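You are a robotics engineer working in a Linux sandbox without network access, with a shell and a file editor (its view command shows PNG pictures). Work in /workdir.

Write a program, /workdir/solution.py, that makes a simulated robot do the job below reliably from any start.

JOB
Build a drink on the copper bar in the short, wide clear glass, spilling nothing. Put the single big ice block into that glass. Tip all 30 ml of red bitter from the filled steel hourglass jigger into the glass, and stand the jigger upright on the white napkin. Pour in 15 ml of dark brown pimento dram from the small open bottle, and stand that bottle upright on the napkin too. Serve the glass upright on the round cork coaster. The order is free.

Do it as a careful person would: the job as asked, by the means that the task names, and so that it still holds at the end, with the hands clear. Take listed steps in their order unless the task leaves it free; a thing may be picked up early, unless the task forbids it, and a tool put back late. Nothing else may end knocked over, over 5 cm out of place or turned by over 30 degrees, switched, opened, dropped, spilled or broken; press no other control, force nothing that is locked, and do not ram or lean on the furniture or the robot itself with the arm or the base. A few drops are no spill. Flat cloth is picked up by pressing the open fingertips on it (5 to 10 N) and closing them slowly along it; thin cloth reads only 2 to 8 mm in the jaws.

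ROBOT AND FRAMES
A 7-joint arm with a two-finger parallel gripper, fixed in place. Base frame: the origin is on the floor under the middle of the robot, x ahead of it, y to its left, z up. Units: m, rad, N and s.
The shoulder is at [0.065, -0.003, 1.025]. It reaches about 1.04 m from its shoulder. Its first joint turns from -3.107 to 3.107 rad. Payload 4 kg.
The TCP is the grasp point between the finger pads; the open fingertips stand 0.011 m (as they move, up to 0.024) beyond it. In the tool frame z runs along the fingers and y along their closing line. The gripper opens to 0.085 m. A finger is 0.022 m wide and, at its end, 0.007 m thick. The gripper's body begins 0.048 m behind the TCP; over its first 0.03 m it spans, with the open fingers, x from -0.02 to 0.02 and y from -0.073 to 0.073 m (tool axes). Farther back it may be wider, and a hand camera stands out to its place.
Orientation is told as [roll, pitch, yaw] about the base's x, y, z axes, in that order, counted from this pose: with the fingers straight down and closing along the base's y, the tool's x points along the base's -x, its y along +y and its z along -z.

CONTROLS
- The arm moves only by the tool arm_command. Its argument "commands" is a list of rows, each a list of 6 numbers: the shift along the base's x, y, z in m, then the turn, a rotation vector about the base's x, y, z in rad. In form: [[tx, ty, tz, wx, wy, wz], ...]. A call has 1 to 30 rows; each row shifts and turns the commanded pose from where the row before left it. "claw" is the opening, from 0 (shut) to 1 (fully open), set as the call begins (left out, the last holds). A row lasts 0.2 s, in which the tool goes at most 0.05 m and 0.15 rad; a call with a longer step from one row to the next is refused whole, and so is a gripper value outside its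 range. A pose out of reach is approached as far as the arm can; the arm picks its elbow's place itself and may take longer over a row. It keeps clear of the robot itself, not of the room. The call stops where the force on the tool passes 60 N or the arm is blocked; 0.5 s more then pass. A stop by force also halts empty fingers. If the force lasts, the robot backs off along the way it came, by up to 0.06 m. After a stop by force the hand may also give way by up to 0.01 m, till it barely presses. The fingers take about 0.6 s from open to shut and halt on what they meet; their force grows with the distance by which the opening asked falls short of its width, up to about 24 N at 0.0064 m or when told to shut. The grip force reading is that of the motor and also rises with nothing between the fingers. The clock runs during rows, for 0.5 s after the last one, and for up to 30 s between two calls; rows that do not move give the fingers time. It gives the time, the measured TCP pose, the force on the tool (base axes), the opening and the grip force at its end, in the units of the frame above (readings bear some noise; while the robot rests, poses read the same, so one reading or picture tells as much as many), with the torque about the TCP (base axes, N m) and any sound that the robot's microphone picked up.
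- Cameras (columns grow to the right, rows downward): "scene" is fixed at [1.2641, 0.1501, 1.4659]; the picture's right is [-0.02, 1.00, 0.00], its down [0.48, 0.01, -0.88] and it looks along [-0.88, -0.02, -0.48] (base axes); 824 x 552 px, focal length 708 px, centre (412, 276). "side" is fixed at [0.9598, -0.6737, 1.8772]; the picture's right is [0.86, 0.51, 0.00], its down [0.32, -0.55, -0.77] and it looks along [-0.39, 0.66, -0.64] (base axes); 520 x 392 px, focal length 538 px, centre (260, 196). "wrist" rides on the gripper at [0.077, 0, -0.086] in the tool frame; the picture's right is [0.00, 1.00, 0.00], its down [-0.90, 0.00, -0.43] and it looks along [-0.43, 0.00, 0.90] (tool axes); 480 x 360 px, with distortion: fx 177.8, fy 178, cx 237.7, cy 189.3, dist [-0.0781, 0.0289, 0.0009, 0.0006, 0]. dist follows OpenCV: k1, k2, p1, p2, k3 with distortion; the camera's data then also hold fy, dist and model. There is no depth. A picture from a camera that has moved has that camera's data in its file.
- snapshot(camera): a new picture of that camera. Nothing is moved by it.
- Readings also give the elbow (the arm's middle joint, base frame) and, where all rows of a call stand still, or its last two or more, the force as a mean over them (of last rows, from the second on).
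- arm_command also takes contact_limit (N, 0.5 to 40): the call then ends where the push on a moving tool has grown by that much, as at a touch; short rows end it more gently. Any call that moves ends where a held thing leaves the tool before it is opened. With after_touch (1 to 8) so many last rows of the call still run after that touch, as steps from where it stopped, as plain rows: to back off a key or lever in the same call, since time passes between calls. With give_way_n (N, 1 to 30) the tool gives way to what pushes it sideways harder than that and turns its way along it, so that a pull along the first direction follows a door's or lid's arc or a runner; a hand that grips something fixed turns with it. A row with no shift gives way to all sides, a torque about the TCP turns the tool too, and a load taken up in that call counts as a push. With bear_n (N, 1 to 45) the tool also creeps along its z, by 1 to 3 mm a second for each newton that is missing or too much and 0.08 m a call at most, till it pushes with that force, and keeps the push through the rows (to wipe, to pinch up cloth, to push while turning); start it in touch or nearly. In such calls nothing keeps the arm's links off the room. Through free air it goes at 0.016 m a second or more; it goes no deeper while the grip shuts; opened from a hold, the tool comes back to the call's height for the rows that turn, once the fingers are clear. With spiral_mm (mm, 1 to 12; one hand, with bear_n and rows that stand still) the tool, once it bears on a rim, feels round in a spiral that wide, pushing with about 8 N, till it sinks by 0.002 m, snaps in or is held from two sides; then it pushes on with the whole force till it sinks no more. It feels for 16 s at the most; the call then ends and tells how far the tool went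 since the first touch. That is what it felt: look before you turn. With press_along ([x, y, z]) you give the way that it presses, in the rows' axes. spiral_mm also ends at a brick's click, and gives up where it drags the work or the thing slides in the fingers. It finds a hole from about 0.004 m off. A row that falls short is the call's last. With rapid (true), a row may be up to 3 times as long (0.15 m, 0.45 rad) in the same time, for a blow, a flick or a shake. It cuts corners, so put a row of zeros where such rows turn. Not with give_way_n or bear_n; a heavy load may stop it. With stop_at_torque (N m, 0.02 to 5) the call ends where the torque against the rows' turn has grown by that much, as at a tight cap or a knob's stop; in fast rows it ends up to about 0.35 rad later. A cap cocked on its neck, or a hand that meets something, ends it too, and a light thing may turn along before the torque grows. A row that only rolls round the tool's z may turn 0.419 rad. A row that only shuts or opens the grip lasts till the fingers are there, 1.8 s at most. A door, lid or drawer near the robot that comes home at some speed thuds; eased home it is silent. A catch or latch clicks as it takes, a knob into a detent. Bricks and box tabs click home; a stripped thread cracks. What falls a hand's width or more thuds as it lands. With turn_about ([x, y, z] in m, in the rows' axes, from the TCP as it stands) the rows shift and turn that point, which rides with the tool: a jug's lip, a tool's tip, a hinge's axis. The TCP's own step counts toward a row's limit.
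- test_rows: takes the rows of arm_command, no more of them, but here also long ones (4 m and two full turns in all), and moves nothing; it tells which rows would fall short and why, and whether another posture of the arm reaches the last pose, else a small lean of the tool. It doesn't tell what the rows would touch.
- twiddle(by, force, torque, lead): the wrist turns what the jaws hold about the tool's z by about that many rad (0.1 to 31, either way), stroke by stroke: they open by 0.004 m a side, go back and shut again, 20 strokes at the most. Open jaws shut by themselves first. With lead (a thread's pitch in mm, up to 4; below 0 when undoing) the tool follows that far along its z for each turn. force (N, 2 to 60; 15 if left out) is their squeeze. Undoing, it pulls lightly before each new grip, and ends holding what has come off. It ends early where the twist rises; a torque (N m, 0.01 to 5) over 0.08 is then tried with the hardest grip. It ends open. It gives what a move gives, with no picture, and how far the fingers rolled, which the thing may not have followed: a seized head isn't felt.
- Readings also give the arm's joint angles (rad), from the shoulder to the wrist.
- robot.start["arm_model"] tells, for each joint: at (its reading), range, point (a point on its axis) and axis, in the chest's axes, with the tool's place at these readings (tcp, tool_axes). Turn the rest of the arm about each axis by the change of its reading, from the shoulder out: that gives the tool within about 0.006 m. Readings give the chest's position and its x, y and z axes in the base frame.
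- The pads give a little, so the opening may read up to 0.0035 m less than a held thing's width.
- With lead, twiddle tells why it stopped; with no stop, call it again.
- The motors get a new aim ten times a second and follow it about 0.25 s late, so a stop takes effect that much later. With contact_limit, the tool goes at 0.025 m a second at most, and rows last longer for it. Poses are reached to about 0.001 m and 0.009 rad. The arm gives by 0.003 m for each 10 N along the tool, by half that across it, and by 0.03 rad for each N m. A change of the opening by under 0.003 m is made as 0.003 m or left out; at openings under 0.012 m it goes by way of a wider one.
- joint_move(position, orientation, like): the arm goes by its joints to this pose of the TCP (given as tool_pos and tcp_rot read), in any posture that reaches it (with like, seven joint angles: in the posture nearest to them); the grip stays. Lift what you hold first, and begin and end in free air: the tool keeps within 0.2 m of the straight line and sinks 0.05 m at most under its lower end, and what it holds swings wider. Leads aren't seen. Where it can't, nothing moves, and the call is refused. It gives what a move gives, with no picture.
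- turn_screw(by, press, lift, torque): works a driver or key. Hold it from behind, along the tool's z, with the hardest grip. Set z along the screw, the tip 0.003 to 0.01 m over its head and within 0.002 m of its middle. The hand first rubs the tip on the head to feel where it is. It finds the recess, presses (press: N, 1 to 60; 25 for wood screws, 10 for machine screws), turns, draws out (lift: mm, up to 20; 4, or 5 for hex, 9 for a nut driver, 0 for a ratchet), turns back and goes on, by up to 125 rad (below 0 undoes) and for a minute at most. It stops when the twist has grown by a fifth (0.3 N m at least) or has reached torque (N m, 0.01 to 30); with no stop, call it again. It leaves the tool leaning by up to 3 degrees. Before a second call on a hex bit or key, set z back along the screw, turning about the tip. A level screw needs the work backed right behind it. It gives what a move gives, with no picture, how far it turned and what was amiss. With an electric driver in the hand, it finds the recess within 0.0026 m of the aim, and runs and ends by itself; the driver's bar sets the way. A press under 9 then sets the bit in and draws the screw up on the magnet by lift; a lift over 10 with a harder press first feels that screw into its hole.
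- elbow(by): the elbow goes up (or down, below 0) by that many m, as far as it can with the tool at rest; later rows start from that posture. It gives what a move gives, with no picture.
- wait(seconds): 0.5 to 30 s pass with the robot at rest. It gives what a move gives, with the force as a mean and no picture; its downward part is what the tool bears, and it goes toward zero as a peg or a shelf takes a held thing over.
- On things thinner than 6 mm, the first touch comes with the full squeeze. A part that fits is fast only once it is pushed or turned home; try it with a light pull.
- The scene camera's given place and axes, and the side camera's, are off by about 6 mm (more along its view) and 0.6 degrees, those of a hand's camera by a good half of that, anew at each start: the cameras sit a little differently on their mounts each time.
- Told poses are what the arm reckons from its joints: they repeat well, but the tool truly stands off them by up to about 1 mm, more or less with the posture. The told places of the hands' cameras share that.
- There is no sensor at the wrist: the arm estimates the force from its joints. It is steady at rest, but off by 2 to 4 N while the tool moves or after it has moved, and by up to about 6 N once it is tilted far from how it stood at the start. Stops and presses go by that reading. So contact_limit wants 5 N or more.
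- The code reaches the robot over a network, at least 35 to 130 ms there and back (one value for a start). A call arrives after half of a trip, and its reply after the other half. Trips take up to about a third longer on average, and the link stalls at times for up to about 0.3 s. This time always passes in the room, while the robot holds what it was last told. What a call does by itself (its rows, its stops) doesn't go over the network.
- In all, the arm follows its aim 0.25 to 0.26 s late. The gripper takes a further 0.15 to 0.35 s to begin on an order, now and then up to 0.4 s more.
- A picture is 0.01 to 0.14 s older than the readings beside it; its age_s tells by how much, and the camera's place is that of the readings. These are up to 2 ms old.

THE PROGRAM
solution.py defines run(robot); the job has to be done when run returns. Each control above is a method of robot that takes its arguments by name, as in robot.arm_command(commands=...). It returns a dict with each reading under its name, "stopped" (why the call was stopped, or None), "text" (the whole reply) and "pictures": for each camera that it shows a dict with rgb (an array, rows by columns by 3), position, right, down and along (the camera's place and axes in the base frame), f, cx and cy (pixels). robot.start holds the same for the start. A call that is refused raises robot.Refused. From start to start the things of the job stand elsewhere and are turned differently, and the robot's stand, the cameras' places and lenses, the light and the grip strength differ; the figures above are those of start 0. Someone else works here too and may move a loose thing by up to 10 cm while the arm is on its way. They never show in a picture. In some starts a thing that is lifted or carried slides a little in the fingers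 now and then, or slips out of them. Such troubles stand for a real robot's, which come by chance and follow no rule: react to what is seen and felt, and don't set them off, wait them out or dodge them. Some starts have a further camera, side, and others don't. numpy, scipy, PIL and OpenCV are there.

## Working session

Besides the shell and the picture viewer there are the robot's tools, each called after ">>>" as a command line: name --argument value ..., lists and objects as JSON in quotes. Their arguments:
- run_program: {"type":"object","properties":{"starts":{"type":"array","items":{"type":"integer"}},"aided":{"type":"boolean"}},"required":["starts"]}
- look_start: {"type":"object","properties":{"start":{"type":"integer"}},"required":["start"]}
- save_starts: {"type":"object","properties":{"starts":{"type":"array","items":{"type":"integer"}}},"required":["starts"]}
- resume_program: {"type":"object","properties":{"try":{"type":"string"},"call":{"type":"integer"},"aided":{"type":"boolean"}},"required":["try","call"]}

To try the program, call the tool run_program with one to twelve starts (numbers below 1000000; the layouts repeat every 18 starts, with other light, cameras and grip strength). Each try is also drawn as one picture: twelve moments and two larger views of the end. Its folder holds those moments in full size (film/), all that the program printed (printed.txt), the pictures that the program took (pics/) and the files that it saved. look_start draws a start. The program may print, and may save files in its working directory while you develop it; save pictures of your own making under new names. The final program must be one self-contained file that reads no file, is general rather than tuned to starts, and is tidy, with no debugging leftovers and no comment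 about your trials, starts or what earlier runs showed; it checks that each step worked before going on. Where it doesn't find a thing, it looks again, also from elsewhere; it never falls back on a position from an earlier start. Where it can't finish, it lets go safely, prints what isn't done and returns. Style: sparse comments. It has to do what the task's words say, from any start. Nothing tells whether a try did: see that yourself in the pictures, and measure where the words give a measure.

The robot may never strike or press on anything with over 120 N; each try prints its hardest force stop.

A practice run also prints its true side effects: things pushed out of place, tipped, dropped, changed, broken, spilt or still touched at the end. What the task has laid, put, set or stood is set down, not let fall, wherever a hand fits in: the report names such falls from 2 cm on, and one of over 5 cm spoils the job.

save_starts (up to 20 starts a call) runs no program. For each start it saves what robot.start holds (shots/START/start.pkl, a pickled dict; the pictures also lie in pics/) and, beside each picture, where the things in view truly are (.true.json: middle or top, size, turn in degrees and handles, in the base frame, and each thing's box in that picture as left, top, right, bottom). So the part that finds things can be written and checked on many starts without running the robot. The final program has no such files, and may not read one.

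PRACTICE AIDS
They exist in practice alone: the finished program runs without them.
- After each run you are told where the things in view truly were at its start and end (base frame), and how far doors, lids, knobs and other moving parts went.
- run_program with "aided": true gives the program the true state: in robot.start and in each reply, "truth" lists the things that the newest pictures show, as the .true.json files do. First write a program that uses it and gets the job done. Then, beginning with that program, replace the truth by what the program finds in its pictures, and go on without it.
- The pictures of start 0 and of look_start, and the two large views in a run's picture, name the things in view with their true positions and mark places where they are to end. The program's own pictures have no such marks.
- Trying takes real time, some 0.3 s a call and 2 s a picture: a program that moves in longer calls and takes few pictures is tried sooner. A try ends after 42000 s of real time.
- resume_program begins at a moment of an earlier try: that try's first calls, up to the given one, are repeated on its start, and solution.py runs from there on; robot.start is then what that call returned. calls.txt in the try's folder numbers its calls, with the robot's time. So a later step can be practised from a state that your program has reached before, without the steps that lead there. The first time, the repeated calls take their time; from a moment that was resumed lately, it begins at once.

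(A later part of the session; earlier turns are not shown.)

>>> run_program --starts '[1,4,6,7,8,11,19,21,24,26,28,33]' --aided true

```text
start 1: the program ran to its end; ended at 290 s after 180 calls; force stops 0; side effects: rocks glass tipped; spilled 30 ml or g; rocks glass is still touched; something was spilt; picture: runs/023_start1/film.png
truly, at the start (base frame, m): ice block middle [0.61, 0.085, 0.976], turned -146.0 degrees; rocks glass top [0.471, 0.112, 0.957], turned 90.0 degrees; jigger middle [0.427, 0.262, 1.006], turned -127.0 degrees; rocks glass middle [0.471, 0.112, 0.986], turned 90.0 degrees; folded napkin middle [0.694, 0.403, 0.948], turned -149.0 degrees; pimento dram bottle middle [0.535, -0.222, 1.04], turned 26.0 degrees; coaster middle [0.58, -0.02, 0.948], turned 90.0 degrees; mixing tin middle [0.428, -0.003, 1.009], turned 90.0 degrees; tall jigger middle [0.392, -0.352, 1.013], turned 90.0 degrees; torch gas knob middle [0.365, -0.423, 1.076], turned to 0.0 degrees (shut 0.0, open 90.0); torch igniter middle [0.365, -0.438, 1.104], slid to -0.0 (shut 0.0, open 0.004); wide jigger middle [0.406, -0.41, 1.005], turned 90.0 degrees; ice cube middle [0.659, -0.236, 0.962], turned 158.0 degrees; bar torch middle [0.365, -0.49, 1.025], turned 90.0 degrees; ice cube middle [0.659, -0.283, 0.962], turned -153.0 degrees
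truly, at the end (base frame, m): ice block middle [0.61, 0.085, 0.976], turned -146.0 degrees; rocks glass top [0.72, 0.135, 1.325], turned -162.0 degrees; jigger middle [0.721, 0.348, 1.013], turned -86.0 degrees; rocks glass middle [0.708, 0.113, 1.31], turned -162.0 degrees; folded napkin middle [0.694, 0.403, 0.948], turned -149.0 degrees; pimento dram bottle middle [0.535, -0.222, 1.04], turned 26.0 degrees; coaster middle [0.58, -0.02, 0.948], turned 90.0 degrees; vermouth bottle stopper middle [0.9, 0.4, 1.266], turned 90.0 degrees; cocktail strainer middle [0.73, -0.021, 0.952], turned 102.0 degrees; ice tongs middle [0.89, 0.196, 0.957], turned 90.0 degrees; mixing tin middle [0.428, -0.003, 1.009], turned 90.0 degrees; vermouth bottle middle [0.9, 0.4, 1.106], turned 90.0 degrees
truly, parts that move: torch gas knob turns from 0 (shut) to 90 (open) degrees: 0 at the start, 0 to 0 on the way, 0 at the end; torch igniter slides from 0 (shut) to 4 (open) mm: -0 at the start, -0 to -0 on the way, -0 at the end

start 4: the program ran to its end; ended at 1280 s after 860 calls; force stops 0; side effects: rocks glass tipped; spilled 30 ml or g; rocks glass is still touched; something was spilt; picture: runs/023_start4/film.png
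truly, at the start (base frame, m): ice block middle [0.697, 0.127, 0.976], turned 93.0 degrees; rocks glass top [0.462, 0.204, 0.957], turned -78.0 degrees; jigger middle [0.519, 0.282, 1.006], turned -143.0 degrees; rocks glass middle [0.462, 0.204, 0.986], turned -78.0 degrees; folded napkin middle [0.689, 0.331, 0.948], turned 18.0 degrees; pimento dram bottle middle [0.54, -0.263, 1.04], turned -122.0 degrees; coaster middle [0.571, 0.072, 0.948], turned -40.0 degrees; mixing tin middle [0.428, -0.003, 1.009], turned 90.0 degrees; medium shaker tin middle [0.375, 0.407, 1.03], turned 90.0 degrees; shaker lid middle [0.484, 0.428, 1.082], turned 90.0 degrees; cobbler shaker middle [0.485, 0.428, 0.998], turned 90.0 degrees
truly, at the end (base frame, m): ice block middle [0.686, 0.125, 0.968], turned 90.0 degrees; rocks glass top [0.721, 0.132, 1.324], turned 10.0 degrees; jigger middle [0.651, 0.249, 1.013], turned -152.0 degrees; rocks glass middle [0.709, 0.11, 1.309], turned 10.0 degrees; folded napkin middle [0.689, 0.331, 0.948], turned 18.0 degrees; pimento dram bottle middle [0.54, -0.263, 1.04], turned -122.0 degrees; coaster middle [0.574, 0.071, 0.948], turned -40.0 degrees; vermouth bottle stopper middle [0.9, 0.4, 1.266], turned 90.0 degrees; cocktail strainer middle [0.73, -0.021, 0.952], turned 102.0 degrees; ice tongs middle [0.89, 0.196, 0.957], turned 90.0 degrees; mixing tin middle [0.428, -0.003, 1.009], turned 90.0 degrees; vermouth bottle middle [0.9, 0.4, 1.106], turned 90.0 degrees
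truly, parts that move: torch igniter slides from 0 (shut) to 4 (open) mm: -0 at the start, -0 to -0 on the way, -0 at the end; torch gas knob turns from 0 (shut) to 90 (open) degrees: 0 at the start, 0 to 0 on the way, 0 at the end
At the ice block in the glass: the ice block does not go into the glass.
Not done: the ice block in the glass.

start 6: the program ran to its end; ended at 351 s after 281 calls; force stops 0; side effects: none; picture: runs/023_start6/film.png
truly, at the start (base frame, m): ice block middle [0.576, 0.147, 0.976], turned 180.0 degrees; rocks glass top [0.446, 0.196, 0.957], turned -43.0 degrees; jigger middle [0.466, 0.325, 1.006], turned -44.0 degrees; rocks glass middle [0.446, 0.196, 0.986], turned -43.0 degrees; folded napkin middle [0.685, 0.35, 0.948], turned -54.0 degrees; pimento dram bottle middle [0.532, -0.126, 1.04], turned -102.0 degrees; coaster middle [0.589, 0.048, 0.948], turned 82.0 degrees; mixing tin middle [0.428, 0.046, 1.009], turned 90.0 degrees; medium shaker tin middle [0.375, 0.457, 1.03], turned 90.0 degrees; shaker lid middle [0.484, 0.478, 1.082], turned 90.0 degrees
truly, at the end (base frame, m): ice block middle [0.576, 0.147, 0.976], turned 180.0 degrees; rocks glass top [0.584, 0.05, 0.963], turned -42.0 degrees; jigger middle [0.466, 0.325, 1.006], turned -44.0 degrees; rocks glass middle [0.584, 0.05, 0.992], turned -42.0 degrees; folded napkin middle [0.685, 0.35, 0.948], turned -54.0 degrees; pimento dram bottle middle [0.72, 0.381, 1.047], turned -75.0 degrees; coaster middle [0.587, 0.05, 0.948], turned 82.0 degrees; mixing tin middle [0.428, 0.046, 1.009], turned 90.0 degrees; cocktail strainer middle [0.73, 0.029, 0.952], turned 102.0 degrees; ice cube middle [0.7, -0.163, 0.962], turned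 87.0 degrees; ice cube middle [0.659, -0.186, 0.962], turned 158.0 degrees; ice cube middle [0.741, -0.186, 0.962], turned 28.0 degrees; ice tub middle [0.7, -0.21, 0.976], turned 90.0 degrees; ice cube middle [0.7, -0.21, 0.962], turned 89.0 degrees; ice cube middle [0.659, -0.233, 0.962], turned -153.0 degrees; ice cube middle [0.741, -0.233, 0.962], turned -24.0 degrees
truly, parts that move: torch igniter slides from 0 (shut) to 4 (open) mm: -0 at the start, -0 to -0 on the way, -0 at the end; torch gas knob turns from 0 (shut) to 90 (open) degrees: 0 at the start, 0 to 0 on the way, 0 at the end

start 7: the program ran to its end; ended at 331 s after 289 calls; force stops 0; side effects: rocks glass tipped; spilled 13 ml or g; rocks glass is still touched; something was spilt; picture: runs/023_start7/film.png
truly, at the start (base frame, m): ice block middle [0.687, 0.143, 0.976], turned 59.0 degrees; rocks glass top [0.416, 0.172, 0.957], turned -77.0 degrees; jigger middle [0.412, 0.341, 1.006], turned 161.0 degrees; rocks glass middle [0.416, 0.172, 0.986], turned -77.0 degrees; folded napkin middle [0.624, 0.34, 0.948], turned -168.0 degrees; pimento dram bottle middle [0.498, -0.176, 1.04], turned -78.0 degrees; coaster middle [0.499, -0.037, 0.948], turned -95.0 degrees; mixing tin middle [0.378, -0.004, 1.009], turned 90.0 degrees; tall jigger middle [0.342, -0.352, 1.013], turned 90.0 degrees; torch gas knob middle [0.315, -0.424, 1.076], turned to 0.0 degrees (shut 0.0, open 90.0); torch igniter middle [0.315, -0.438, 1.104], slid to -0.0 (shut 0.0, open 0.004); wide jigger middle [0.356, -0.41, 1.005], turned 90.0 degrees; ice cube middle [0.609, -0.236, 0.962], turned 158.0 degrees; red bitter bottle cap middle [0.49, -0.5, 1.235], turned 102.0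 degrees; ice cube middle [0.609, -0.283, 0.962], turned -153.0 degrees; bar torch middle [0.315, -0.49, 1.025], turned 90.0 degrees
truly, at the end (base frame, m): ice block middle [0.687, 0.143, 0.976], turned 59.0 degrees; rocks glass top [0.721, 0.136, 1.324], turned 8.0 degrees; jigger middle [0.412, 0.341, 1.006], turned 161.0 degrees; rocks glass middle [0.708, 0.114, 1.309], turned 8.0 degrees; folded napkin middle [0.624, 0.34, 0.948], turned -168.0 degrees; pimento dram bottle middle [0.654, 0.388, 1.047], turned -45.0 degrees; coaster middle [0.499, -0.037, 0.948], turned -95.0 degrees; ice tongs middle [0.84, 0.196, 0.957], turned 90.0 degrees; cocktail strainer middle [0.68, -0.021, 0.952], turned 102.0 degrees; vermouth bottle middle [0.85, 0.4, 1.106], turned 90.0 degrees
truly, parts that move: torch gas knob turns from 0 (shut) to 90 (open) degrees: 0 at the start, 0 to 0 on the way, 0 at the end; torch igniter slides from 0 (shut) to 4 (open) mm: -0 at the start, -0 to -0 on the way, -0 at the end

start 8: the program ran to its end; ended at 345 s after 287 calls; force stops 0; side effects: rocks glass tipped; spilled 13 ml or g; rocks glass is still touched; something was spilt; picture: runs/023_start8/film.png
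truly, at the start (base frame, m): ice block middle [0.622, 0.173, 0.976], turned -100.0 degrees; rocks glass top [0.471, 0.162, 0.957], turned 90.0 degrees; jigger middle [0.468, 0.316, 1.006], turned -57.0 degrees; rocks glass middle [0.471, 0.162, 0.986], turned 90.0 degrees; folded napkin middle [0.676, 0.391, 0.948], turned 161.0 degrees; pimento dram bottle middle [0.536, -0.164, 1.04], turned -103.0 degrees; coaster middle [0.584, -0.035, 0.948], turned 85.0 degrees; mixing tin middle [0.428, 0.047, 1.009], turned 90.0 degrees; tall jigger middle [0.392, -0.302, 1.013], turned 90.0 degrees; torch gas knob middle [0.365, -0.373, 1.076], turned to 0.0 degrees (shut 0.0, open 90.0); torch igniter middle [0.365, -0.388, 1.104], slid to -0.0 (shut 0.0, open 0.004); wide jigger middle [0.406, -0.36, 1.005], turned 90.0 degrees; ice cube middle [0.659, -0.186, 0.962], turned 158.0 degrees
truly, at the end (base frame, m): ice block middle [0.622, 0.173, 0.976], turned -100.0 degrees; rocks glass top [0.722, 0.139, 1.324], turned -176.0 degrees; jigger middle [0.468, 0.316, 1.006], turned -57.0 degrees; rocks glass middle [0.71, 0.116, 1.31], turned -176.0 degrees; folded napkin middle [0.676, 0.391, 0.948], turned 161.0 degrees; pimento dram bottle middle [0.713, 0.377, 1.047], turned -19.0 degrees; coaster middle [0.584, -0.035, 0.948], turned 85.0 degrees; cocktail strainer middle [0.73, 0.029, 0.952], turned 102.0 degrees; vermouth bottle stopper middle [0.9, 0.45, 1.266], turned 90.0 degrees; mixing tin middle [0.428, 0.047, 1.009], turned 90.0 degrees; ice tongs middle [0.89, 0.246, 0.957], turned 90.0 degrees; ice cube middle [0.7, -0.163, 0.962], turned 87.0 degrees; ice cube middle [0.741, -0.186, 0.962], turned 28.0 degrees; ice cube middle [0.659, -0.186, 0.962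], turned 158.0 degrees
truly, parts that move: torch gas knob turns from 0 (shut) to 90 (open) degrees: 0 at the start, 0 to 0 on the way, 0 at the end; torch igniter slides from 0 (shut) to 4 (open) mm: -0 at the start, -0 to -0 on the way, -0 at the end

start 11: the program ran to its end; ended at 368 s after 308 calls; force stops 0; side effects: rocks glass tipped; spilled 15 ml or g; rocks glass is still touched; something was spilt; picture: runs/023_start11/film.png
truly, at the start (base frame, m): ice block middle [0.55, 0.08, 0.976], turned 90.0 degrees; rocks glass top [0.421, 0.112, 0.957], turned 90.0 degrees; jigger middle [0.354, 0.116, 1.006], turned 123.0 degrees; rocks glass middle [0.421, 0.112, 0.986], turned 90.0 degrees; folded napkin middle [0.641, 0.302, 0.948], turned -157.0 degrees; pimento dram bottle middle [0.5, -0.15, 1.04], turned 90.0 degrees; coaster middle [0.53, -0.02, 0.948], turned 90.0 degrees; mixing tin middle [0.378, -0.004, 1.009], turned 90.0 degrees; medium shaker tin middle [0.325, 0.407, 1.03], turned 90.0 degrees; shaker lid middle [0.434, 0.428, 1.082], turned 90.0 degrees; cobbler shaker middle [0.435, 0.428, 0.998], turned 90.0 degrees
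truly, at the end (base frame, m): ice block middle [0.55, 0.08, 0.976], turned 90.0 degrees; rocks glass top [0.723, 0.139, 1.325], turned -176.0 degrees; jigger middle [0.354, 0.116, 1.006], turned 123.0 degrees; rocks glass middle [0.71, 0.117, 1.31], turned -176.0 degrees; folded napkin middle [0.641, 0.302, 0.948], turned -157.0 degrees; pimento dram bottle middle [0.662, 0.359, 1.047], turned 149.0 degrees; coaster middle [0.53, -0.02, 0.948], turned 90.0 degrees; ice tongs middle [0.84, 0.196, 0.957], turned 90.0 degrees; cocktail strainer middle [0.68, -0.021, 0.952], turned 102.0 degrees; vermouth bottle middle [0.85, 0.4, 1.106], turned 90.0 degrees
truly, parts that move: torch igniter slides from 0 (shut) to 4 (open) mm: -0 at the start, -0 to -0 on the way, -0 at the end; torch gas knob turns from 0 (shut) to 90 (open) degrees: 0 at the start, 0 to 0 on the way, 0 at the end

start 19: the program ran to its end; ended at 351 s after 312 calls; force stops 0; side effects: rocks glass tipped; spilled 13 ml or g; rocks glass is still touched; something was spilt; picture: runs/023_start19/film.png
truly, at the start (base frame, m): ice block middle [0.61, 0.085, 0.976], turned -146.0 degrees; rocks glass top [0.471, 0.112, 0.957], turned 90.0 degrees; jigger middle [0.427, 0.262, 1.006], turned -127.0 degrees; rocks glass middle [0.471, 0.112, 0.986], turned 90.0 degrees; folded napkin middle [0.694, 0.403, 0.948], turned -149.0 degrees; pimento dram bottle middle [0.535, -0.222, 1.04], turned 26.0 degrees; coaster middle [0.58, -0.02, 0.948], turned 90.0 degrees; medium shaker tin middle [0.375, 0.407, 1.03], turned 90.0 degrees; shaker lid middle [0.484, 0.428, 1.082], turned 90.0 degrees; cobbler shaker middle [0.485, 0.428, 0.998], turned 90.0 degrees;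 cut mixing glass middle [0.375, 0.504, 1.013], turned 90.0 degrees; large shaker tin middle [0.453, 0.53, 1.034], turned 90.0 degrees; salt tube cap middle [0.415, 0.597, 1.026], turned 90.0 degrees; dropper cap middle [0.465, 0.591, 1.005], turned 90.0 degrees; dropper cap middle [0.505, 0.594, 1.005], turned 110.0 degrees; mixing tin middle [0.428, -0.003, 1.009], turned 90.0 degrees
truly, at the end (base frame, m): ice block middle [0.61, 0.085, 0.976], turned -146.0 degrees; rocks glass top [0.72, 0.134, 1.328], turned -162.0 degrees; jigger middle [0.427, 0.262, 1.006], turned -127.0 degrees; rocks glass middle [0.707, 0.112, 1.312], turned -162.0 degrees; folded napkin middle [0.694, 0.403, 0.948], turned -149.0 degrees; pimento dram bottle middle [0.731, 0.427, 1.047], turned 85.0 degrees; coaster middle [0.579, -0.019, 0.948], turned 90.0 degrees; vermouth bottle stopper middle [0.9, 0.4, 1.266], turned 90.0 degrees; cocktail strainer middle [0.73, -0.021, 0.952], turned 102.0 degrees; ice tongs middle [0.89, 0.196, 0.957], turned 90.0 degrees; mixing tin middle [0.428, -0.003, 1.009], turned 90.0 degrees; vermouth bottle middle [0.9, 0.4, 1.106], turned 90.0 degrees
truly, parts that move: torch igniter slides from 0 (shut) to 4 (open) mm: -0 at the start, -0 to -0 on the way, -0 at the end; torch gas knob turns from 0 (shut) to 90 (open) degrees: 0 at the start, 0 to 0 on the way, 0 at the end

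start 21: the program ran to its end; ended at 361 s after 291 calls; force stops 0; side effects: rocks glass tipped; spilled 11 ml or g; rocks glass is still touched; something was spilt; picture: runs/023_start21/film.png
truly, at the start (base frame, m): ice block middle [0.567, 0.12, 0.976], turned 30.0 degrees; rocks glass top [0.471, 0.162, 0.957], turned 90.0 degrees; jigger middle [0.399, 0.278, 1.006], turned -66.0 degrees; rocks glass middle [0.471, 0.162, 0.986], turned 90.0 degrees; folded napkin middle [0.703, 0.328, 0.948], turned -87.0 degrees; pimento dram bottle middle [0.554, -0.262, 1.04], turned -83.0 degrees; coaster middle [0.556, 0.016, 0.948], turned -2.0 degrees; mixing tin middle [0.428, 0.047, 1.009], turned 90.0 degrees; medium shaker tin middle [0.375, 0.457, 1.03], turned 90.0 degrees; shaker lid middle [0.484, 0.478, 1.082], turned 90.0 degrees; cobbler shaker middle [0.485, 0.478, 0.998], turned 90.0 degrees; cut mixing glass middle [0.375, 0.554, 1.013], turned 90.0 degrees
truly, at the end (base frame, m): ice block middle [0.567, 0.12, 0.976], turned 30.0 degrees; rocks glass top [0.722, 0.138, 1.323], turned 136.0 degrees; jigger middle [0.399, 0.278, 1.006], turned -66.0 degrees; rocks glass middle [0.709, 0.116, 1.308], turned 136.0 degrees; folded napkin middle [0.703, 0.328, 0.948], turned -87.0 degrees; pimento dram bottle middle [0.744, 0.372, 1.047], turned -20.0 degrees; coaster middle [0.556, 0.016, 0.948], turned -2.0 degrees; cocktail strainer middle [0.73, 0.029, 0.952], turned 102.0 degrees; mixing tin middle [0.428, 0.047, 1.009], turned 90.0 degrees; ice tongs middle [0.89, 0.246, 0.957], turned 90.0 degrees; ice cube middle [0.7, -0.163, 0.962], turned 87.0 degrees; ice cube middle [0.741, -0.186, 0.962], turned 28.0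 degrees; ice cube middle [0.659, -0.186, 0.962], turned 158.0 degrees
truly, parts that move: torch igniter slides from 0 (shut) to 4 (open) mm: -0 at the start, -0 to -0 on the way, -0 at the end; torch gas knob turns from 0 (shut) to 90 (open) degrees: 0 at the start, 0 to 0 on the way, 0 at the end

start 24: the program ran to its end; ended at 360 s after 312 calls; force stops 0; side effects: rocks glass tipped; spilled 14 ml or g; rocks glass is still touched; something was spilt; picture: runs/023_start24/film.png
truly, at the start (base frame, m): ice block middle [0.576, 0.147, 0.976], turned 180.0 degrees; rocks glass top [0.446, 0.196, 0.957], turned -43.0 degrees; jigger middle [0.466, 0.325, 1.006], turned -44.0 degrees; rocks glass middle [0.446, 0.196, 0.986], turned -43.0 degrees; folded napkin middle [0.685, 0.35, 0.948], turned -54.0 degrees; pimento dram bottle middle [0.532, -0.126, 1.04], turned -102.0 degrees; coaster middle [0.589, 0.048, 0.948], turned 82.0 degrees; mixing tin middle [0.428, 0.046, 1.009], turned 90.0 degrees; tall jigger middle [0.392, -0.302, 1.013], turned 90.0 degrees; torch gas knob middle [0.365, -0.374, 1.076], turned to 0.0 degrees (shut 0.0, open 90.0); torch igniter middle [0.365, -0.388, 1.104], slid to -0.0 (shut 0.0, open 0.004); wide jigger middle [0.406, -0.36, 1.005], turned 90.0 degrees; ice cube middle [0.659, -0.186, 0.962], turned 158.0 degrees
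truly, at the end (base frame, m): ice block middle [0.576, 0.147, 0.976], turned 180.0 degrees; rocks glass top [0.721, 0.135, 1.329], turned -21.0 degrees; jigger middle [0.466, 0.325, 1.006], turned -44.0 degrees; rocks glass middle [0.708, 0.114, 1.313], turned -21.0 degrees; folded napkin middle [0.685, 0.35, 0.948], turned -54.0 degrees; pimento dram bottle middle [0.748, 0.343, 1.047], turned -80.0 degrees; coaster middle [0.589, 0.048, 0.948], turned 82.0 degrees; cocktail strainer middle [0.73, 0.029, 0.952], turned 102.0 degrees; vermouth bottle stopper middle [0.9, 0.45, 1.266], turned 90.0 degrees; mixing tin middle [0.428, 0.046, 1.009], turned 90.0 degrees; ice tongs middle [0.89, 0.246, 0.957], turned 90.0 degrees; ice cube middle [0.7, -0.163, 0.962], turned 87.0 degrees; ice cube middle [0.741, -0.186, 0.962], turned 28.0 degrees; ice cube middle [0.659, -0.186, 0.962], turned 158.0 degrees
truly, parts that move: torch gas knob turns from 0 (shut) to 90 (open) degrees: 0 at the start, 0 to 0 on the way, 0 at the end; torch igniter slides from 0 (shut) to 4 (open) mm: -0 at the start, -0 to -0 on the way, -0 at the end

start 26: the program ran to its end; ended at 350 s after 301 calls; force stops 0; side effects: rocks glass tipped; spilled 13 ml or g; rocks glass is still touched; something was spilt; picture: runs/023_start26/film.png
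truly, at the start (base frame, m): ice block middle [0.622, 0.173, 0.976], turned -100.0 degrees; rocks glass top [0.471, 0.162, 0.957], turned 90.0 degrees; jigger middle [0.468, 0.316, 1.006], turned -57.0 degrees; rocks glass middle [0.471, 0.162, 0.986], turned 90.0 degrees; folded napkin middle [0.676, 0.391, 0.948], turned 161.0 degrees; pimento dram bottle middle [0.536, -0.164, 1.04], turned -103.0 degrees; coaster middle [0.584, -0.035, 0.948], turned 85.0 degrees; medium shaker tin middle [0.375, 0.457, 1.03], turned 90.0 degrees; shaker lid middle [0.484, 0.478, 1.082], turned 90.0 degrees; mixing tin middle [0.428, 0.047, 1.009], turned 90.0 degrees; cut mixing glass middle [0.375, 0.554, 1.013], turned 90.0 degrees; cobbler shaker middle [0.485, 0.478, 0.998], turned 90.0 degrees; large shaker tin middle [0.453, 0.58, 1.034], turned 90.0 degrees
truly, at the end (base frame, m): ice block middle [0.622, 0.173, 0.976], turned -100.0 degrees; rocks glass top [0.721, 0.136, 1.326], turned -171.0 degrees; jigger middle [0.468, 0.316, 1.006], turned -57.0 degrees; rocks glass middle [0.708, 0.114, 1.31], turned -171.0 degrees; folded napkin middle [0.676, 0.391, 0.948], turned 161.0 degrees; pimento dram bottle middle [0.714, 0.379, 1.047], turned -21.0 degrees; coaster middle [0.582, -0.034, 0.948], turned 85.0 degrees; cocktail strainer middle [0.73, 0.029, 0.952], turned 102.0 degrees; vermouth bottle stopper middle [0.9, 0.45, 1.266], turned 90.0 degrees; mixing tin middle [0.428, 0.047, 1.009], turned 90.0 degrees; ice tongs middle [0.89, 0.246, 0.957], turned 90.0 degrees; ice cube middle [0.7, -0.163, 0.962], turned 87.0 degrees; ice cube middle [0.741, -0.186, 0.962], turned 28.0 degrees; ice cube middle [0.659, -0.186, 0.962], turned 158.0 degrees
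truly, parts that move: torch igniter slides from 0 (shut) to 4 (open) mm: -0 at the start, -0 to -0 on the way, -0 at the end; torch gas knob turns from 0 (shut) to 90 (open) degrees: 0 at the start, 0 to 0 on the way, 0 at the end

start 28: the program ran to its end; ended at 362 s after 299 calls; force stops 0; side effects: rocks glass tipped; spilled 12 ml or g; rocks glass is still touched; something was spilt; picture: runs/023_start28/film.png
truly, at the start (base frame, m): ice block middle [0.593, 0.138, 0.976], turned -57.0 degrees; rocks glass top [0.461, 0.178, 0.957], turned -75.0 degrees; jigger middle [0.467, 0.301, 1.006], turned -167.0 degrees; rocks glass middle [0.461, 0.178, 0.986], turned -75.0 degrees; folded napkin middle [0.673, 0.355, 0.948], turned 138.0 degrees; pimento dram bottle middle [0.549, -0.136, 1.04], turned -88.0 degrees; coaster middle [0.558, 0.009, 0.948], turned -26.0 degrees; mixing tin middle [0.428, 0.047, 1.009], turned 90.0 degrees; tall jigger middle [0.392, -0.302, 1.013], turned 90.0 degrees; torch igniter middle [0.365, -0.388, 1.104], slid to -0.0 (shut 0.0, open 0.004); torch gas knob middle [0.365, -0.373, 1.076], turned to 0.0 degrees (shut 0.0, open 90.0); wide jigger middle [0.406, -0.36, 1.005], turned 90.0 degrees; bar torch middle [0.365, -0.44, 1.025], turned 90.0 degrees; ice cube middle [0.659, -0.186, 0.962], turned 158.0 degrees; ice cube middle [0.659, -0.233, 0.962], turned -153.0 degrees
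truly, at the end (base frame, m): ice block middle [0.593, 0.138, 0.976], turned -57.0 degrees; rocks glass top [0.721, 0.134, 1.326], turned -5.0 degrees; jigger middle [0.467, 0.301, 1.006], turned -167.0 degrees; rocks glass middle [0.709, 0.112, 1.31], turned -5.0 degrees; folded napkin middle [0.673, 0.355, 0.948], turned 138.0 degrees; pimento dram bottle middle [0.73, 0.36, 1.047], turned -19.0 degrees; coaster middle [0.558, 0.009, 0.948], turned -26.0 degrees; cocktail strainer middle [0.73, 0.029, 0.952], turned 102.0 degrees; mixing tin middle [0.428, 0.047, 1.009], turned 90.0 degrees; ice tongs middle [0.89, 0.246, 0.957], turned 90.0 degrees; ice cube middle [0.7, -0.163, 0.962], turned 87.0 degrees; ice cube middle [0.741, -0.186, 0.962], turned 28.0 degrees; ice cube middle [0.659, -0.186, 0.962], turned 158.0 degrees
truly, parts that move: torch igniter slides from 0 (shut) to 4 (open) mm: -0 at the start, -0 to -0 on the way, -0 at the end; torch gas knob turns from 0 (shut) to 90 (open) degrees: 0 at the start, 0 to 0 on the way, 0 at the end

start 33: the program ran to its end; ended at 827 s after 609 calls; force stops 0; side effects: rocks glass tipped; coaster d1 was pushed out of place; picture: runs/023_start33/film.png
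truly, at the start (base frame, m): ice block middle [0.561, 0.11, 0.976], turned -97.0 degrees; rocks glass top [0.471, 0.112, 0.957], turned 90.0 degrees; jigger middle [0.469, 0.212, 1.006], turned 49.0 degrees; rocks glass middle [0.471, 0.112, 0.986], turned 90.0 degrees; folded napkin middle [0.676, 0.412, 0.948], turned -163.0 degrees; pimento dram bottle middle [0.54, -0.215, 1.04], turned -111.0 degrees; coaster middle [0.58, -0.02, 0.948], turned 90.0 degrees; medium shaker tin middle [0.375, 0.407, 1.03], turned 90.0 degrees; shaker lid middle [0.484, 0.428, 1.082], turned 90.0 degrees; mixing tin middle [0.428, -0.004, 1.009], turned 90.0 degrees; cobbler shaker middle [0.485, 0.428, 0.998], turned 90.0 degrees; cut mixing glass middle [0.375, 0.504, 1.013], turned 90.0 degrees; large shaker tin middle [0.454, 0.53, 1.034], turned 90.0 degrees; salt tube cap middle [0.415, 0.596, 1.026], turned 90.0 degrees
truly, at the end (base frame, m): ice block middle [0.57, 0.111, 0.976], turned -89.0 degrees; rocks glass top [0.513, 0.001, 0.982], turned -2.0 degrees; jigger middle [0.469, 0.212, 1.006], turned 49.0 degrees; rocks glass middle [0.51, -0.028, 0.982], turned -2.0 degrees; folded napkin middle [0.676, 0.412, 0.948], turned -163.0 degrees; pimento dram bottle middle [0.54, -0.215, 1.04], turned -111.0 degrees; coaster middle [0.663, -0.024, 0.948], turned 100.0 degrees; mixing tin middle [0.428, -0.004, 1.009], turned 90.0 degrees; ice cube middle [0.659, -0.236, 0.962], turned 158.0 degrees; ice cube middle [0.7, -0.213, 0.962], turned 87.0 degrees; cocktail strainer middle [0.73, -0.021, 0.952], turned 102.0 degrees; ice cube middle [0.659, -0.283, 0.962], turned -153.0 degrees; ice tub middle [0.7, -0.26, 0.976], turned 90.0 degrees; ice cube middle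 [0.7, -0.26, 0.962], turned 89.0 degrees; ice cube middle [0.741, -0.236, 0.962], turned 28.0 degrees; tall jigger middle [0.392, -0.352, 1.013], turned 90.0 degrees
truly, parts that move: torch igniter slides from 0 (shut) to 4 (open) mm: -0 at the start, -0 to -0 on the way, -0 at the end; torch gas knob turns from 0 (shut) to 90 (open) degrees: 0 at the start, 0 to 0 on the way, 0 at the end
At the glass on the coaster: stopped in row 9: the held thing left the tool; the commanded pose is now the measured one.
Not done: the glass on the coaster; 15 ml of dram in the glass and its bottle on the napkin.
```

```bash
cd /workdir; ls runs | grep ^023; wc -l src/*.py; for s in 7 8 11 19 21 24 26 28 6; do echo == $s; grep -i "covered\|DUMP\|PRINT" runs/023_start$s/log.txt | cut -c1-150 | tail -25; done
```

```text
023_start1
023_start11
023_start19
023_start21
023_start24
023_start26
023_start28
023_start33
023_start4
023_start6
023_start7
023_start8
   17 src/a_head.py
  121 src/b_kin.py
  342 src/c_see.py
  313 src/d_plan.py
   73 src/e_arm.py
  484 src/f_job.py
 1350 total
== 7
[184 244.5 873] covered 0.01 at 85.7
[186 245.3 921] covered 0.01 at 86.1
[188 246.1 985] covered 0.01 at 86.4
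[190 246.9 1053] covered 0.01 at 86.8
[192 247.7 1120] covered 0.00 at 87.1
[194 248.5 1188] covered 0.01 at 87.5
[196 249.3 1298] covered 0.01 at 87.8
[198 250.1 1368] covered 0.02 at 88.2
[200 250.9 1442] covered 0.02 at 88.5
[202 251.7 1521] covered 0.05 at 88.9
[204 252.5 1623] covered 0.06 at 88.9
[206 253.3 1720] covered 0.06 at 88.9
[208 254.1 1818] covered 0.13 at 88.9
[210 255.0 1931] covered 0.08 at 89.2
[212 255.8 2036] covered 0.40 at 89.2
[214 256.6 2138] covered 0.45 at 89.2
[217 259.1 2416] covered 0.41 at 68.0
[219 260.0 2455] covered 0.45 at 68.0
[221 260.8 2496] covered 0.49 at 68.0
[223 261.6 2533] covered 0.38 at 68.0
[225 262.4 2561] covered 0.30 at 68.0
[227 263.2 2592] covered 0.38 at 68.0
[229 264.0 2621] covered 0.48 at 68.0
[277 306.4 4167] DUMP
[277 306.4 4168] dump plan 0.3816358032970475 1.0471975511965976 15
== 8
[185 252.5 1126] covered 0.00 at 86.4
[187 253.4 1185] covered 0.00 at 86.8
[189 254.3 1258] covered 0.00 at 87.1
[191 255.2 1353] covered 0.00 at 87.5
[193 256.1 1420] covered 0.00 at 87.8
[195 257.0 1491] covered 0.00 at 88.2
[197 257.9 1568] covered 0.00 at 88.5
[199 258.9 1641] covered 0.01 at 88.9
[201 259.8 1701] covered 0.01 at 89.2
[203 260.7 1794] covered 0.08 at 89.6
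[205 261.6 1899] covered 0.03 at 89.6
[207 262.5 2011] covered 0.03 at 89.6
[209 263.4 2130] covered 0.13 at 89.6
[211 264.3 2240] covered 0.10 at 89.9
[213 265.2 2353] covered 0.17 at 89.9
[215 266.1 2476] covered 0.18 at 89.9
[217 267.1 2580] covered 0.14 at 89.9
[219 268.0 2673] covered 0.24 at 90.3
[221 268.9 2766] covered 0.46 at 90.3
[224 271.7 2985] covered 0.51 at 68.0
[226 272.6 3023] covered 0.39 at 68.0
[228 273.6 3060] covered 0.38 at 68.0
[230 274.5 3097] covered 0.53 at 68.0
[275 319.0 4612] DUMP
[275 319.0 4613] dump plan 0.34618772050894986 1.0471975511965976 15
== 11
[203 271.1 1623] covered 0.00 at 89.2
[205 272.1 1706] covered 0.00 at 89.6
[207 272.9 1786] covered 0.00 at 89.9
[209 273.9 1887] covered 0.05 at 90.3
[211 274.8 1992] covered 0.05 at 90.3
[213 275.8 2109] covered 0.04 at 90.3
[215 276.8 2230] covered 0.09 at 90.3
[217 277.7 2333] covered 0.18 at 90.6
[219 278.7 2452] covered 0.23 at 90.6
[221 279.6 2562] covered 0.21 at 90.6
[223 280.5 2650] covered 0.22 at 90.6
[225 281.5 2738] covered 0.29 at 91.0
[227 282.4 2832] covered 0.40 at 91.0
[230 285.3 3063] covered 0.43 at 68.0
[232 286.3 3102] covered 0.43 at 68.0
[234 287.2 3139] covered 0.33 at 68.0
[236 288.1 3178] covered 0.41 at 68.0
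[238 289.1 3213] covered 0.41 at 68.0
[240 290.0 3251] covered 0.34 at 68.0
[242 290.9 3288] covered 0.19 at 68.0
[248 299.0 3946] covered 0.61 at 68.0
[250 300.1 3985] covered 0.59 at 68.0
[252 301.1 4018] covered 0.52 at 68.0
[296 345.3 5199] DUMP
[296 345.3 5199] dump plan 0.38081022162288225 1.0471975511965976 15
== 19
[204 254.7 1659] covered 0.04 at 88.5
[206 255.5 1742] covered 0.06 at 88.5
[208 256.4 1837] covered 0.02 at 88.5
[210 257.2 1935] covered 0.02 at 88.9
[212 258.1 2033] covered 0.04 at 88.9
[214 258.9 2136] covered 0.06 at 88.9
[216 259.8 2233] covered 0.11 at 88.9
[218 260.6 2346] covered 0.24 at 89.2
[220 261.5 2451] covered 0.36 at 89.2
[223 264.1 2661] covered 0.43 at 68.0
[225 264.9 2692] covered 0.24 at 68.0
[227 265.8 2724] covered 0.21 at 68.0
[229 266.6 2757] covered 0.41 at 68.0
[231 267.4 2788] covered 0.33 at 68.0
[233 268.5 2827] covered 0.33 at 68.0
[235 269.3 2861] covered 0.24 at 68.0
[241 277.4 3548] covered 0.38 at 68.0
[243 278.2 3582] covered 0.50 at 68.0
[245 279.1 3615] covered 0.45 at 68.0
[247 279.9 3650] covered 0.34 at 68.0
[249 280.8 3684] covered 0.44 at 68.0
[251 281.6 3720] covered 0.27 at 68.0
[253 282.5 3756] covered 0.60 at 68.0
[300 328.0 5110] DUMP
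[300 328.0 5110] dump plan 0.35747518681711177 1.0471975511965976 15
== 21
[191 274.6 1153] covered 0.00 at 85.4
[193 275.4 1223] covered 0.00 at 85.7
[195 276.3 1321] covered 0.00 at 86.1
[197 277.1 1397] covered 0.00 at 86.4
[199 278.0 1475] covered 0.00 at 86.8
[201 278.9 1557] covered 0.00 at 87.1
[203 279.8 1651] covered 0.00 at 87.5
[205 280.6 1738] covered 0.00 at 87.8
[207 281.5 1827] covered 0.03 at 88.2
[209 282.3 1917] covered 0.03 at 88.2
[211 283.2 2014] covered 0.07 at 88.2
[213 284.1 2112] covered 0.09 at 88.2
[215 284.9 2212] covered 0.09 at 88.5
[217 285.8 2322] covered 0.01 at 88.5
[219 286.7 2437] covered 0.05 at 88.5
[221 287.6 2544] covered 0.06 at 88.5
[223 288.4 2635] covered 0.04 at 88.9
[225 289.3 2724] covered 0.21 at 88.9
[227 290.2 2818] covered 0.21 at 88.9
[229 291.0 2912] covered 0.53 at 88.9
[232 293.7 3143] covered 0.59 at 68.0
[234 294.6 3177] covered 0.61 at 68.0
[236 295.4 3211] covered 0.44 at 68.0
[279 337.7 4665] DUMP
[279 337.7 4665] dump plan 0.38268903018335343 1.0471975511965976 15
== 24
[212 266.7 1797] covered 0.09 at 91.0
[214 267.5 1886] covered 0.12 at 91.0
[216 268.4 1968] covered 0.09 at 91.0
[218 269.3 2059] covered 0.13 at 91.3
[220 270.1 2155] covered 0.08 at 91.3
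[222 271.0 2250] covered 0.08 at 91.3
[224 271.9 2345] covered 0.13 at 91.3
[226 272.7 2447] covered 0.11 at 91.7
[228 273.6 2538] covered 0.09 at 91.7
[230 274.4 2615] covered 0.21 at 91.7
[232 275.3 2691] covered 0.15 at 91.7
[234 276.2 2774] covered 0.26 at 92.0
[236 277.0 2860] covered 0.38 at 92.0
[239 280.6 3107] covered 0.32 at 68.0
[241 281.5 3142] covered 0.47 at 68.0
[243 282.4 3173] covered 0.40 at 68.0
[245 283.2 3212] covered 0.39 at 68.0
[247 284.2 3248] covered 0.30 at 68.0
[249 285.1 3282] covered 0.39 at 68.0
[251 286.0 3318] covered 0.32 at 68.0
[257 294.9 4015] covered 0.54 at 68.0
[259 295.7 4046] covered 0.50 at 68.0
[261 296.6 4079] covered 0.42 at 68.0
[300 335.8 5120] DUMP
[300 335.8 5121] dump plan 0.35913230116560557 1.0471975511965976 15
== 26
[199 258.8 1320] covered 0.00 at 88.2
[201 259.7 1390] covered 0.00 at 88.5
[203 260.6 1460] covered 0.00 at 88.9
[205 261.5 1529] covered 0.00 at 89.2
[207 262.5 1608] covered 0.00 at 89.6
[209 263.4 1632] covered 0.00 at 89.9
[211 264.3 1681] covered 0.00 at 90.3
[213 265.2 1751] covered 0.00 at 90.6
[215 266.1 1829] covered 0.00 at 91.0
[217 267.0 1907] covered 0.00 at 91.3
[219 267.9 1997] covered 0.00 at 91.7
[221 268.9 2078] covered 0.01 at 92.0
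[223 269.8 2164] covered 0.04 at 92.4
[225 270.7 2259] covered 0.02 at 92.4
[227 271.6 2362] covered 0.04 at 92.4
[229 272.6 2469] covered 0.04 at 92.4
[231 273.5 2574] covered 0.03 at 92.7
[233 274.4 2655] covered 0.14 at 92.7
[235 275.3 2740] covered 0.40 at 92.7
[237 276.2 2829] covered 0.62 at 92.7
[240 279.1 3055] covered 0.49 at 68.0
[242 280.1 3091] covered 0.49 at 68.0
[244 281.0 3128] covered 0.39 at 68.0
[289 324.7 4585] DUMP
[289 324.7 4585] dump plan 0.34650503041729697 1.0471975511965976 15
== 28
[197 269.5 1235] covered 0.00 at 87.8
[199 270.4 1343] covered 0.00 at 88.2
[201 271.4 1426] covered 0.00 at 88.5
[203 272.4 1508] covered 0.00 at 88.9
[205 273.3 1597] covered 0.01 at 89.2
[207 274.3 1708] covered 0.00 at 89.6
[209 275.4 1823] covered 0.05 at 89.9
[211 276.4 1941] covered 0.02 at 89.9
[213 277.3 2055] covered 0.06 at 89.9
[215 278.3 2167] covered 0.03 at 89.9
[217 279.3 2284] covered 0.03 at 90.3
[219 280.3 2409] covered 0.04 at 90.3
[221 281.4 2549] covered 0.03 at 90.3
[223 282.4 2651] covered 0.04 at 90.3
[225 283.4 2749] covered 0.36 at 90.6
[227 284.4 2855] covered 0.53 at 90.6
[230 287.2 3078] covered 0.43 at 68.0
[232 288.1 3120] covered 0.43 at 68.0
[234 289.2 3161] covered 0.25 at 68.0
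[236 290.1 3199] covered 0.56 at 68.0
[238 291.2 3239] covered 0.50 at 68.0
[240 292.1 3280] covered 0.45 at 68.0
[242 293.2 3318] covered 0.37 at 68.0
[285 335.3 4759] DUMP
[285 335.3 4759] dump plan 0.3816736129336933 1.0471975511965976 15
== 6
[183 261.5 1123] covered 0.00 at 86.1
[185 263.2 1265] covered 0.00 at 86.4
[187 264.1 1340] covered 0.00 at 86.8
[189 265.1 1386] covered 0.00 at 87.1
[191 266.0 1461] covered 0.00 at 87.5
[193 266.9 1538] covered 0.00 at 87.8
[195 267.9 1629] covered 0.01 at 88.2
[197 268.8 1719] covered 0.00 at 88.5
[199 270.5 1899] covered 0.04 at 88.9
[201 271.4 2004] covered 0.00 at 88.9
[203 272.4 2109] covered 0.00 at 88.9
[205 273.3 2214] covered 0.09 at 88.9
[207 274.2 2315] covered 0.06 at 89.2
[209 275.2 2421] covered 0.08 at 89.2
[211 276.1 2526] covered 0.04 at 89.2
[213 277.0 2619] covered 0.46 at 89.2
[216 279.8 2812] covered 0.12 at 68.0
[218 280.8 2841] covered 0.15 at 68.0
[220 281.7 2872] covered 0.09 at 68.0
[226 292.6 3750] covered 0.67 at 68.0
[228 293.5 3783] covered 0.69 at 68.0
[230 294.4 3813] covered 0.69 at 68.0
[272 337.5 4412] DUMP
[272 337.5 4412] dump plan 0.36246617575925333 1.0471975511965976 15
  File "solution.py", line 1482, in _run_dump
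```

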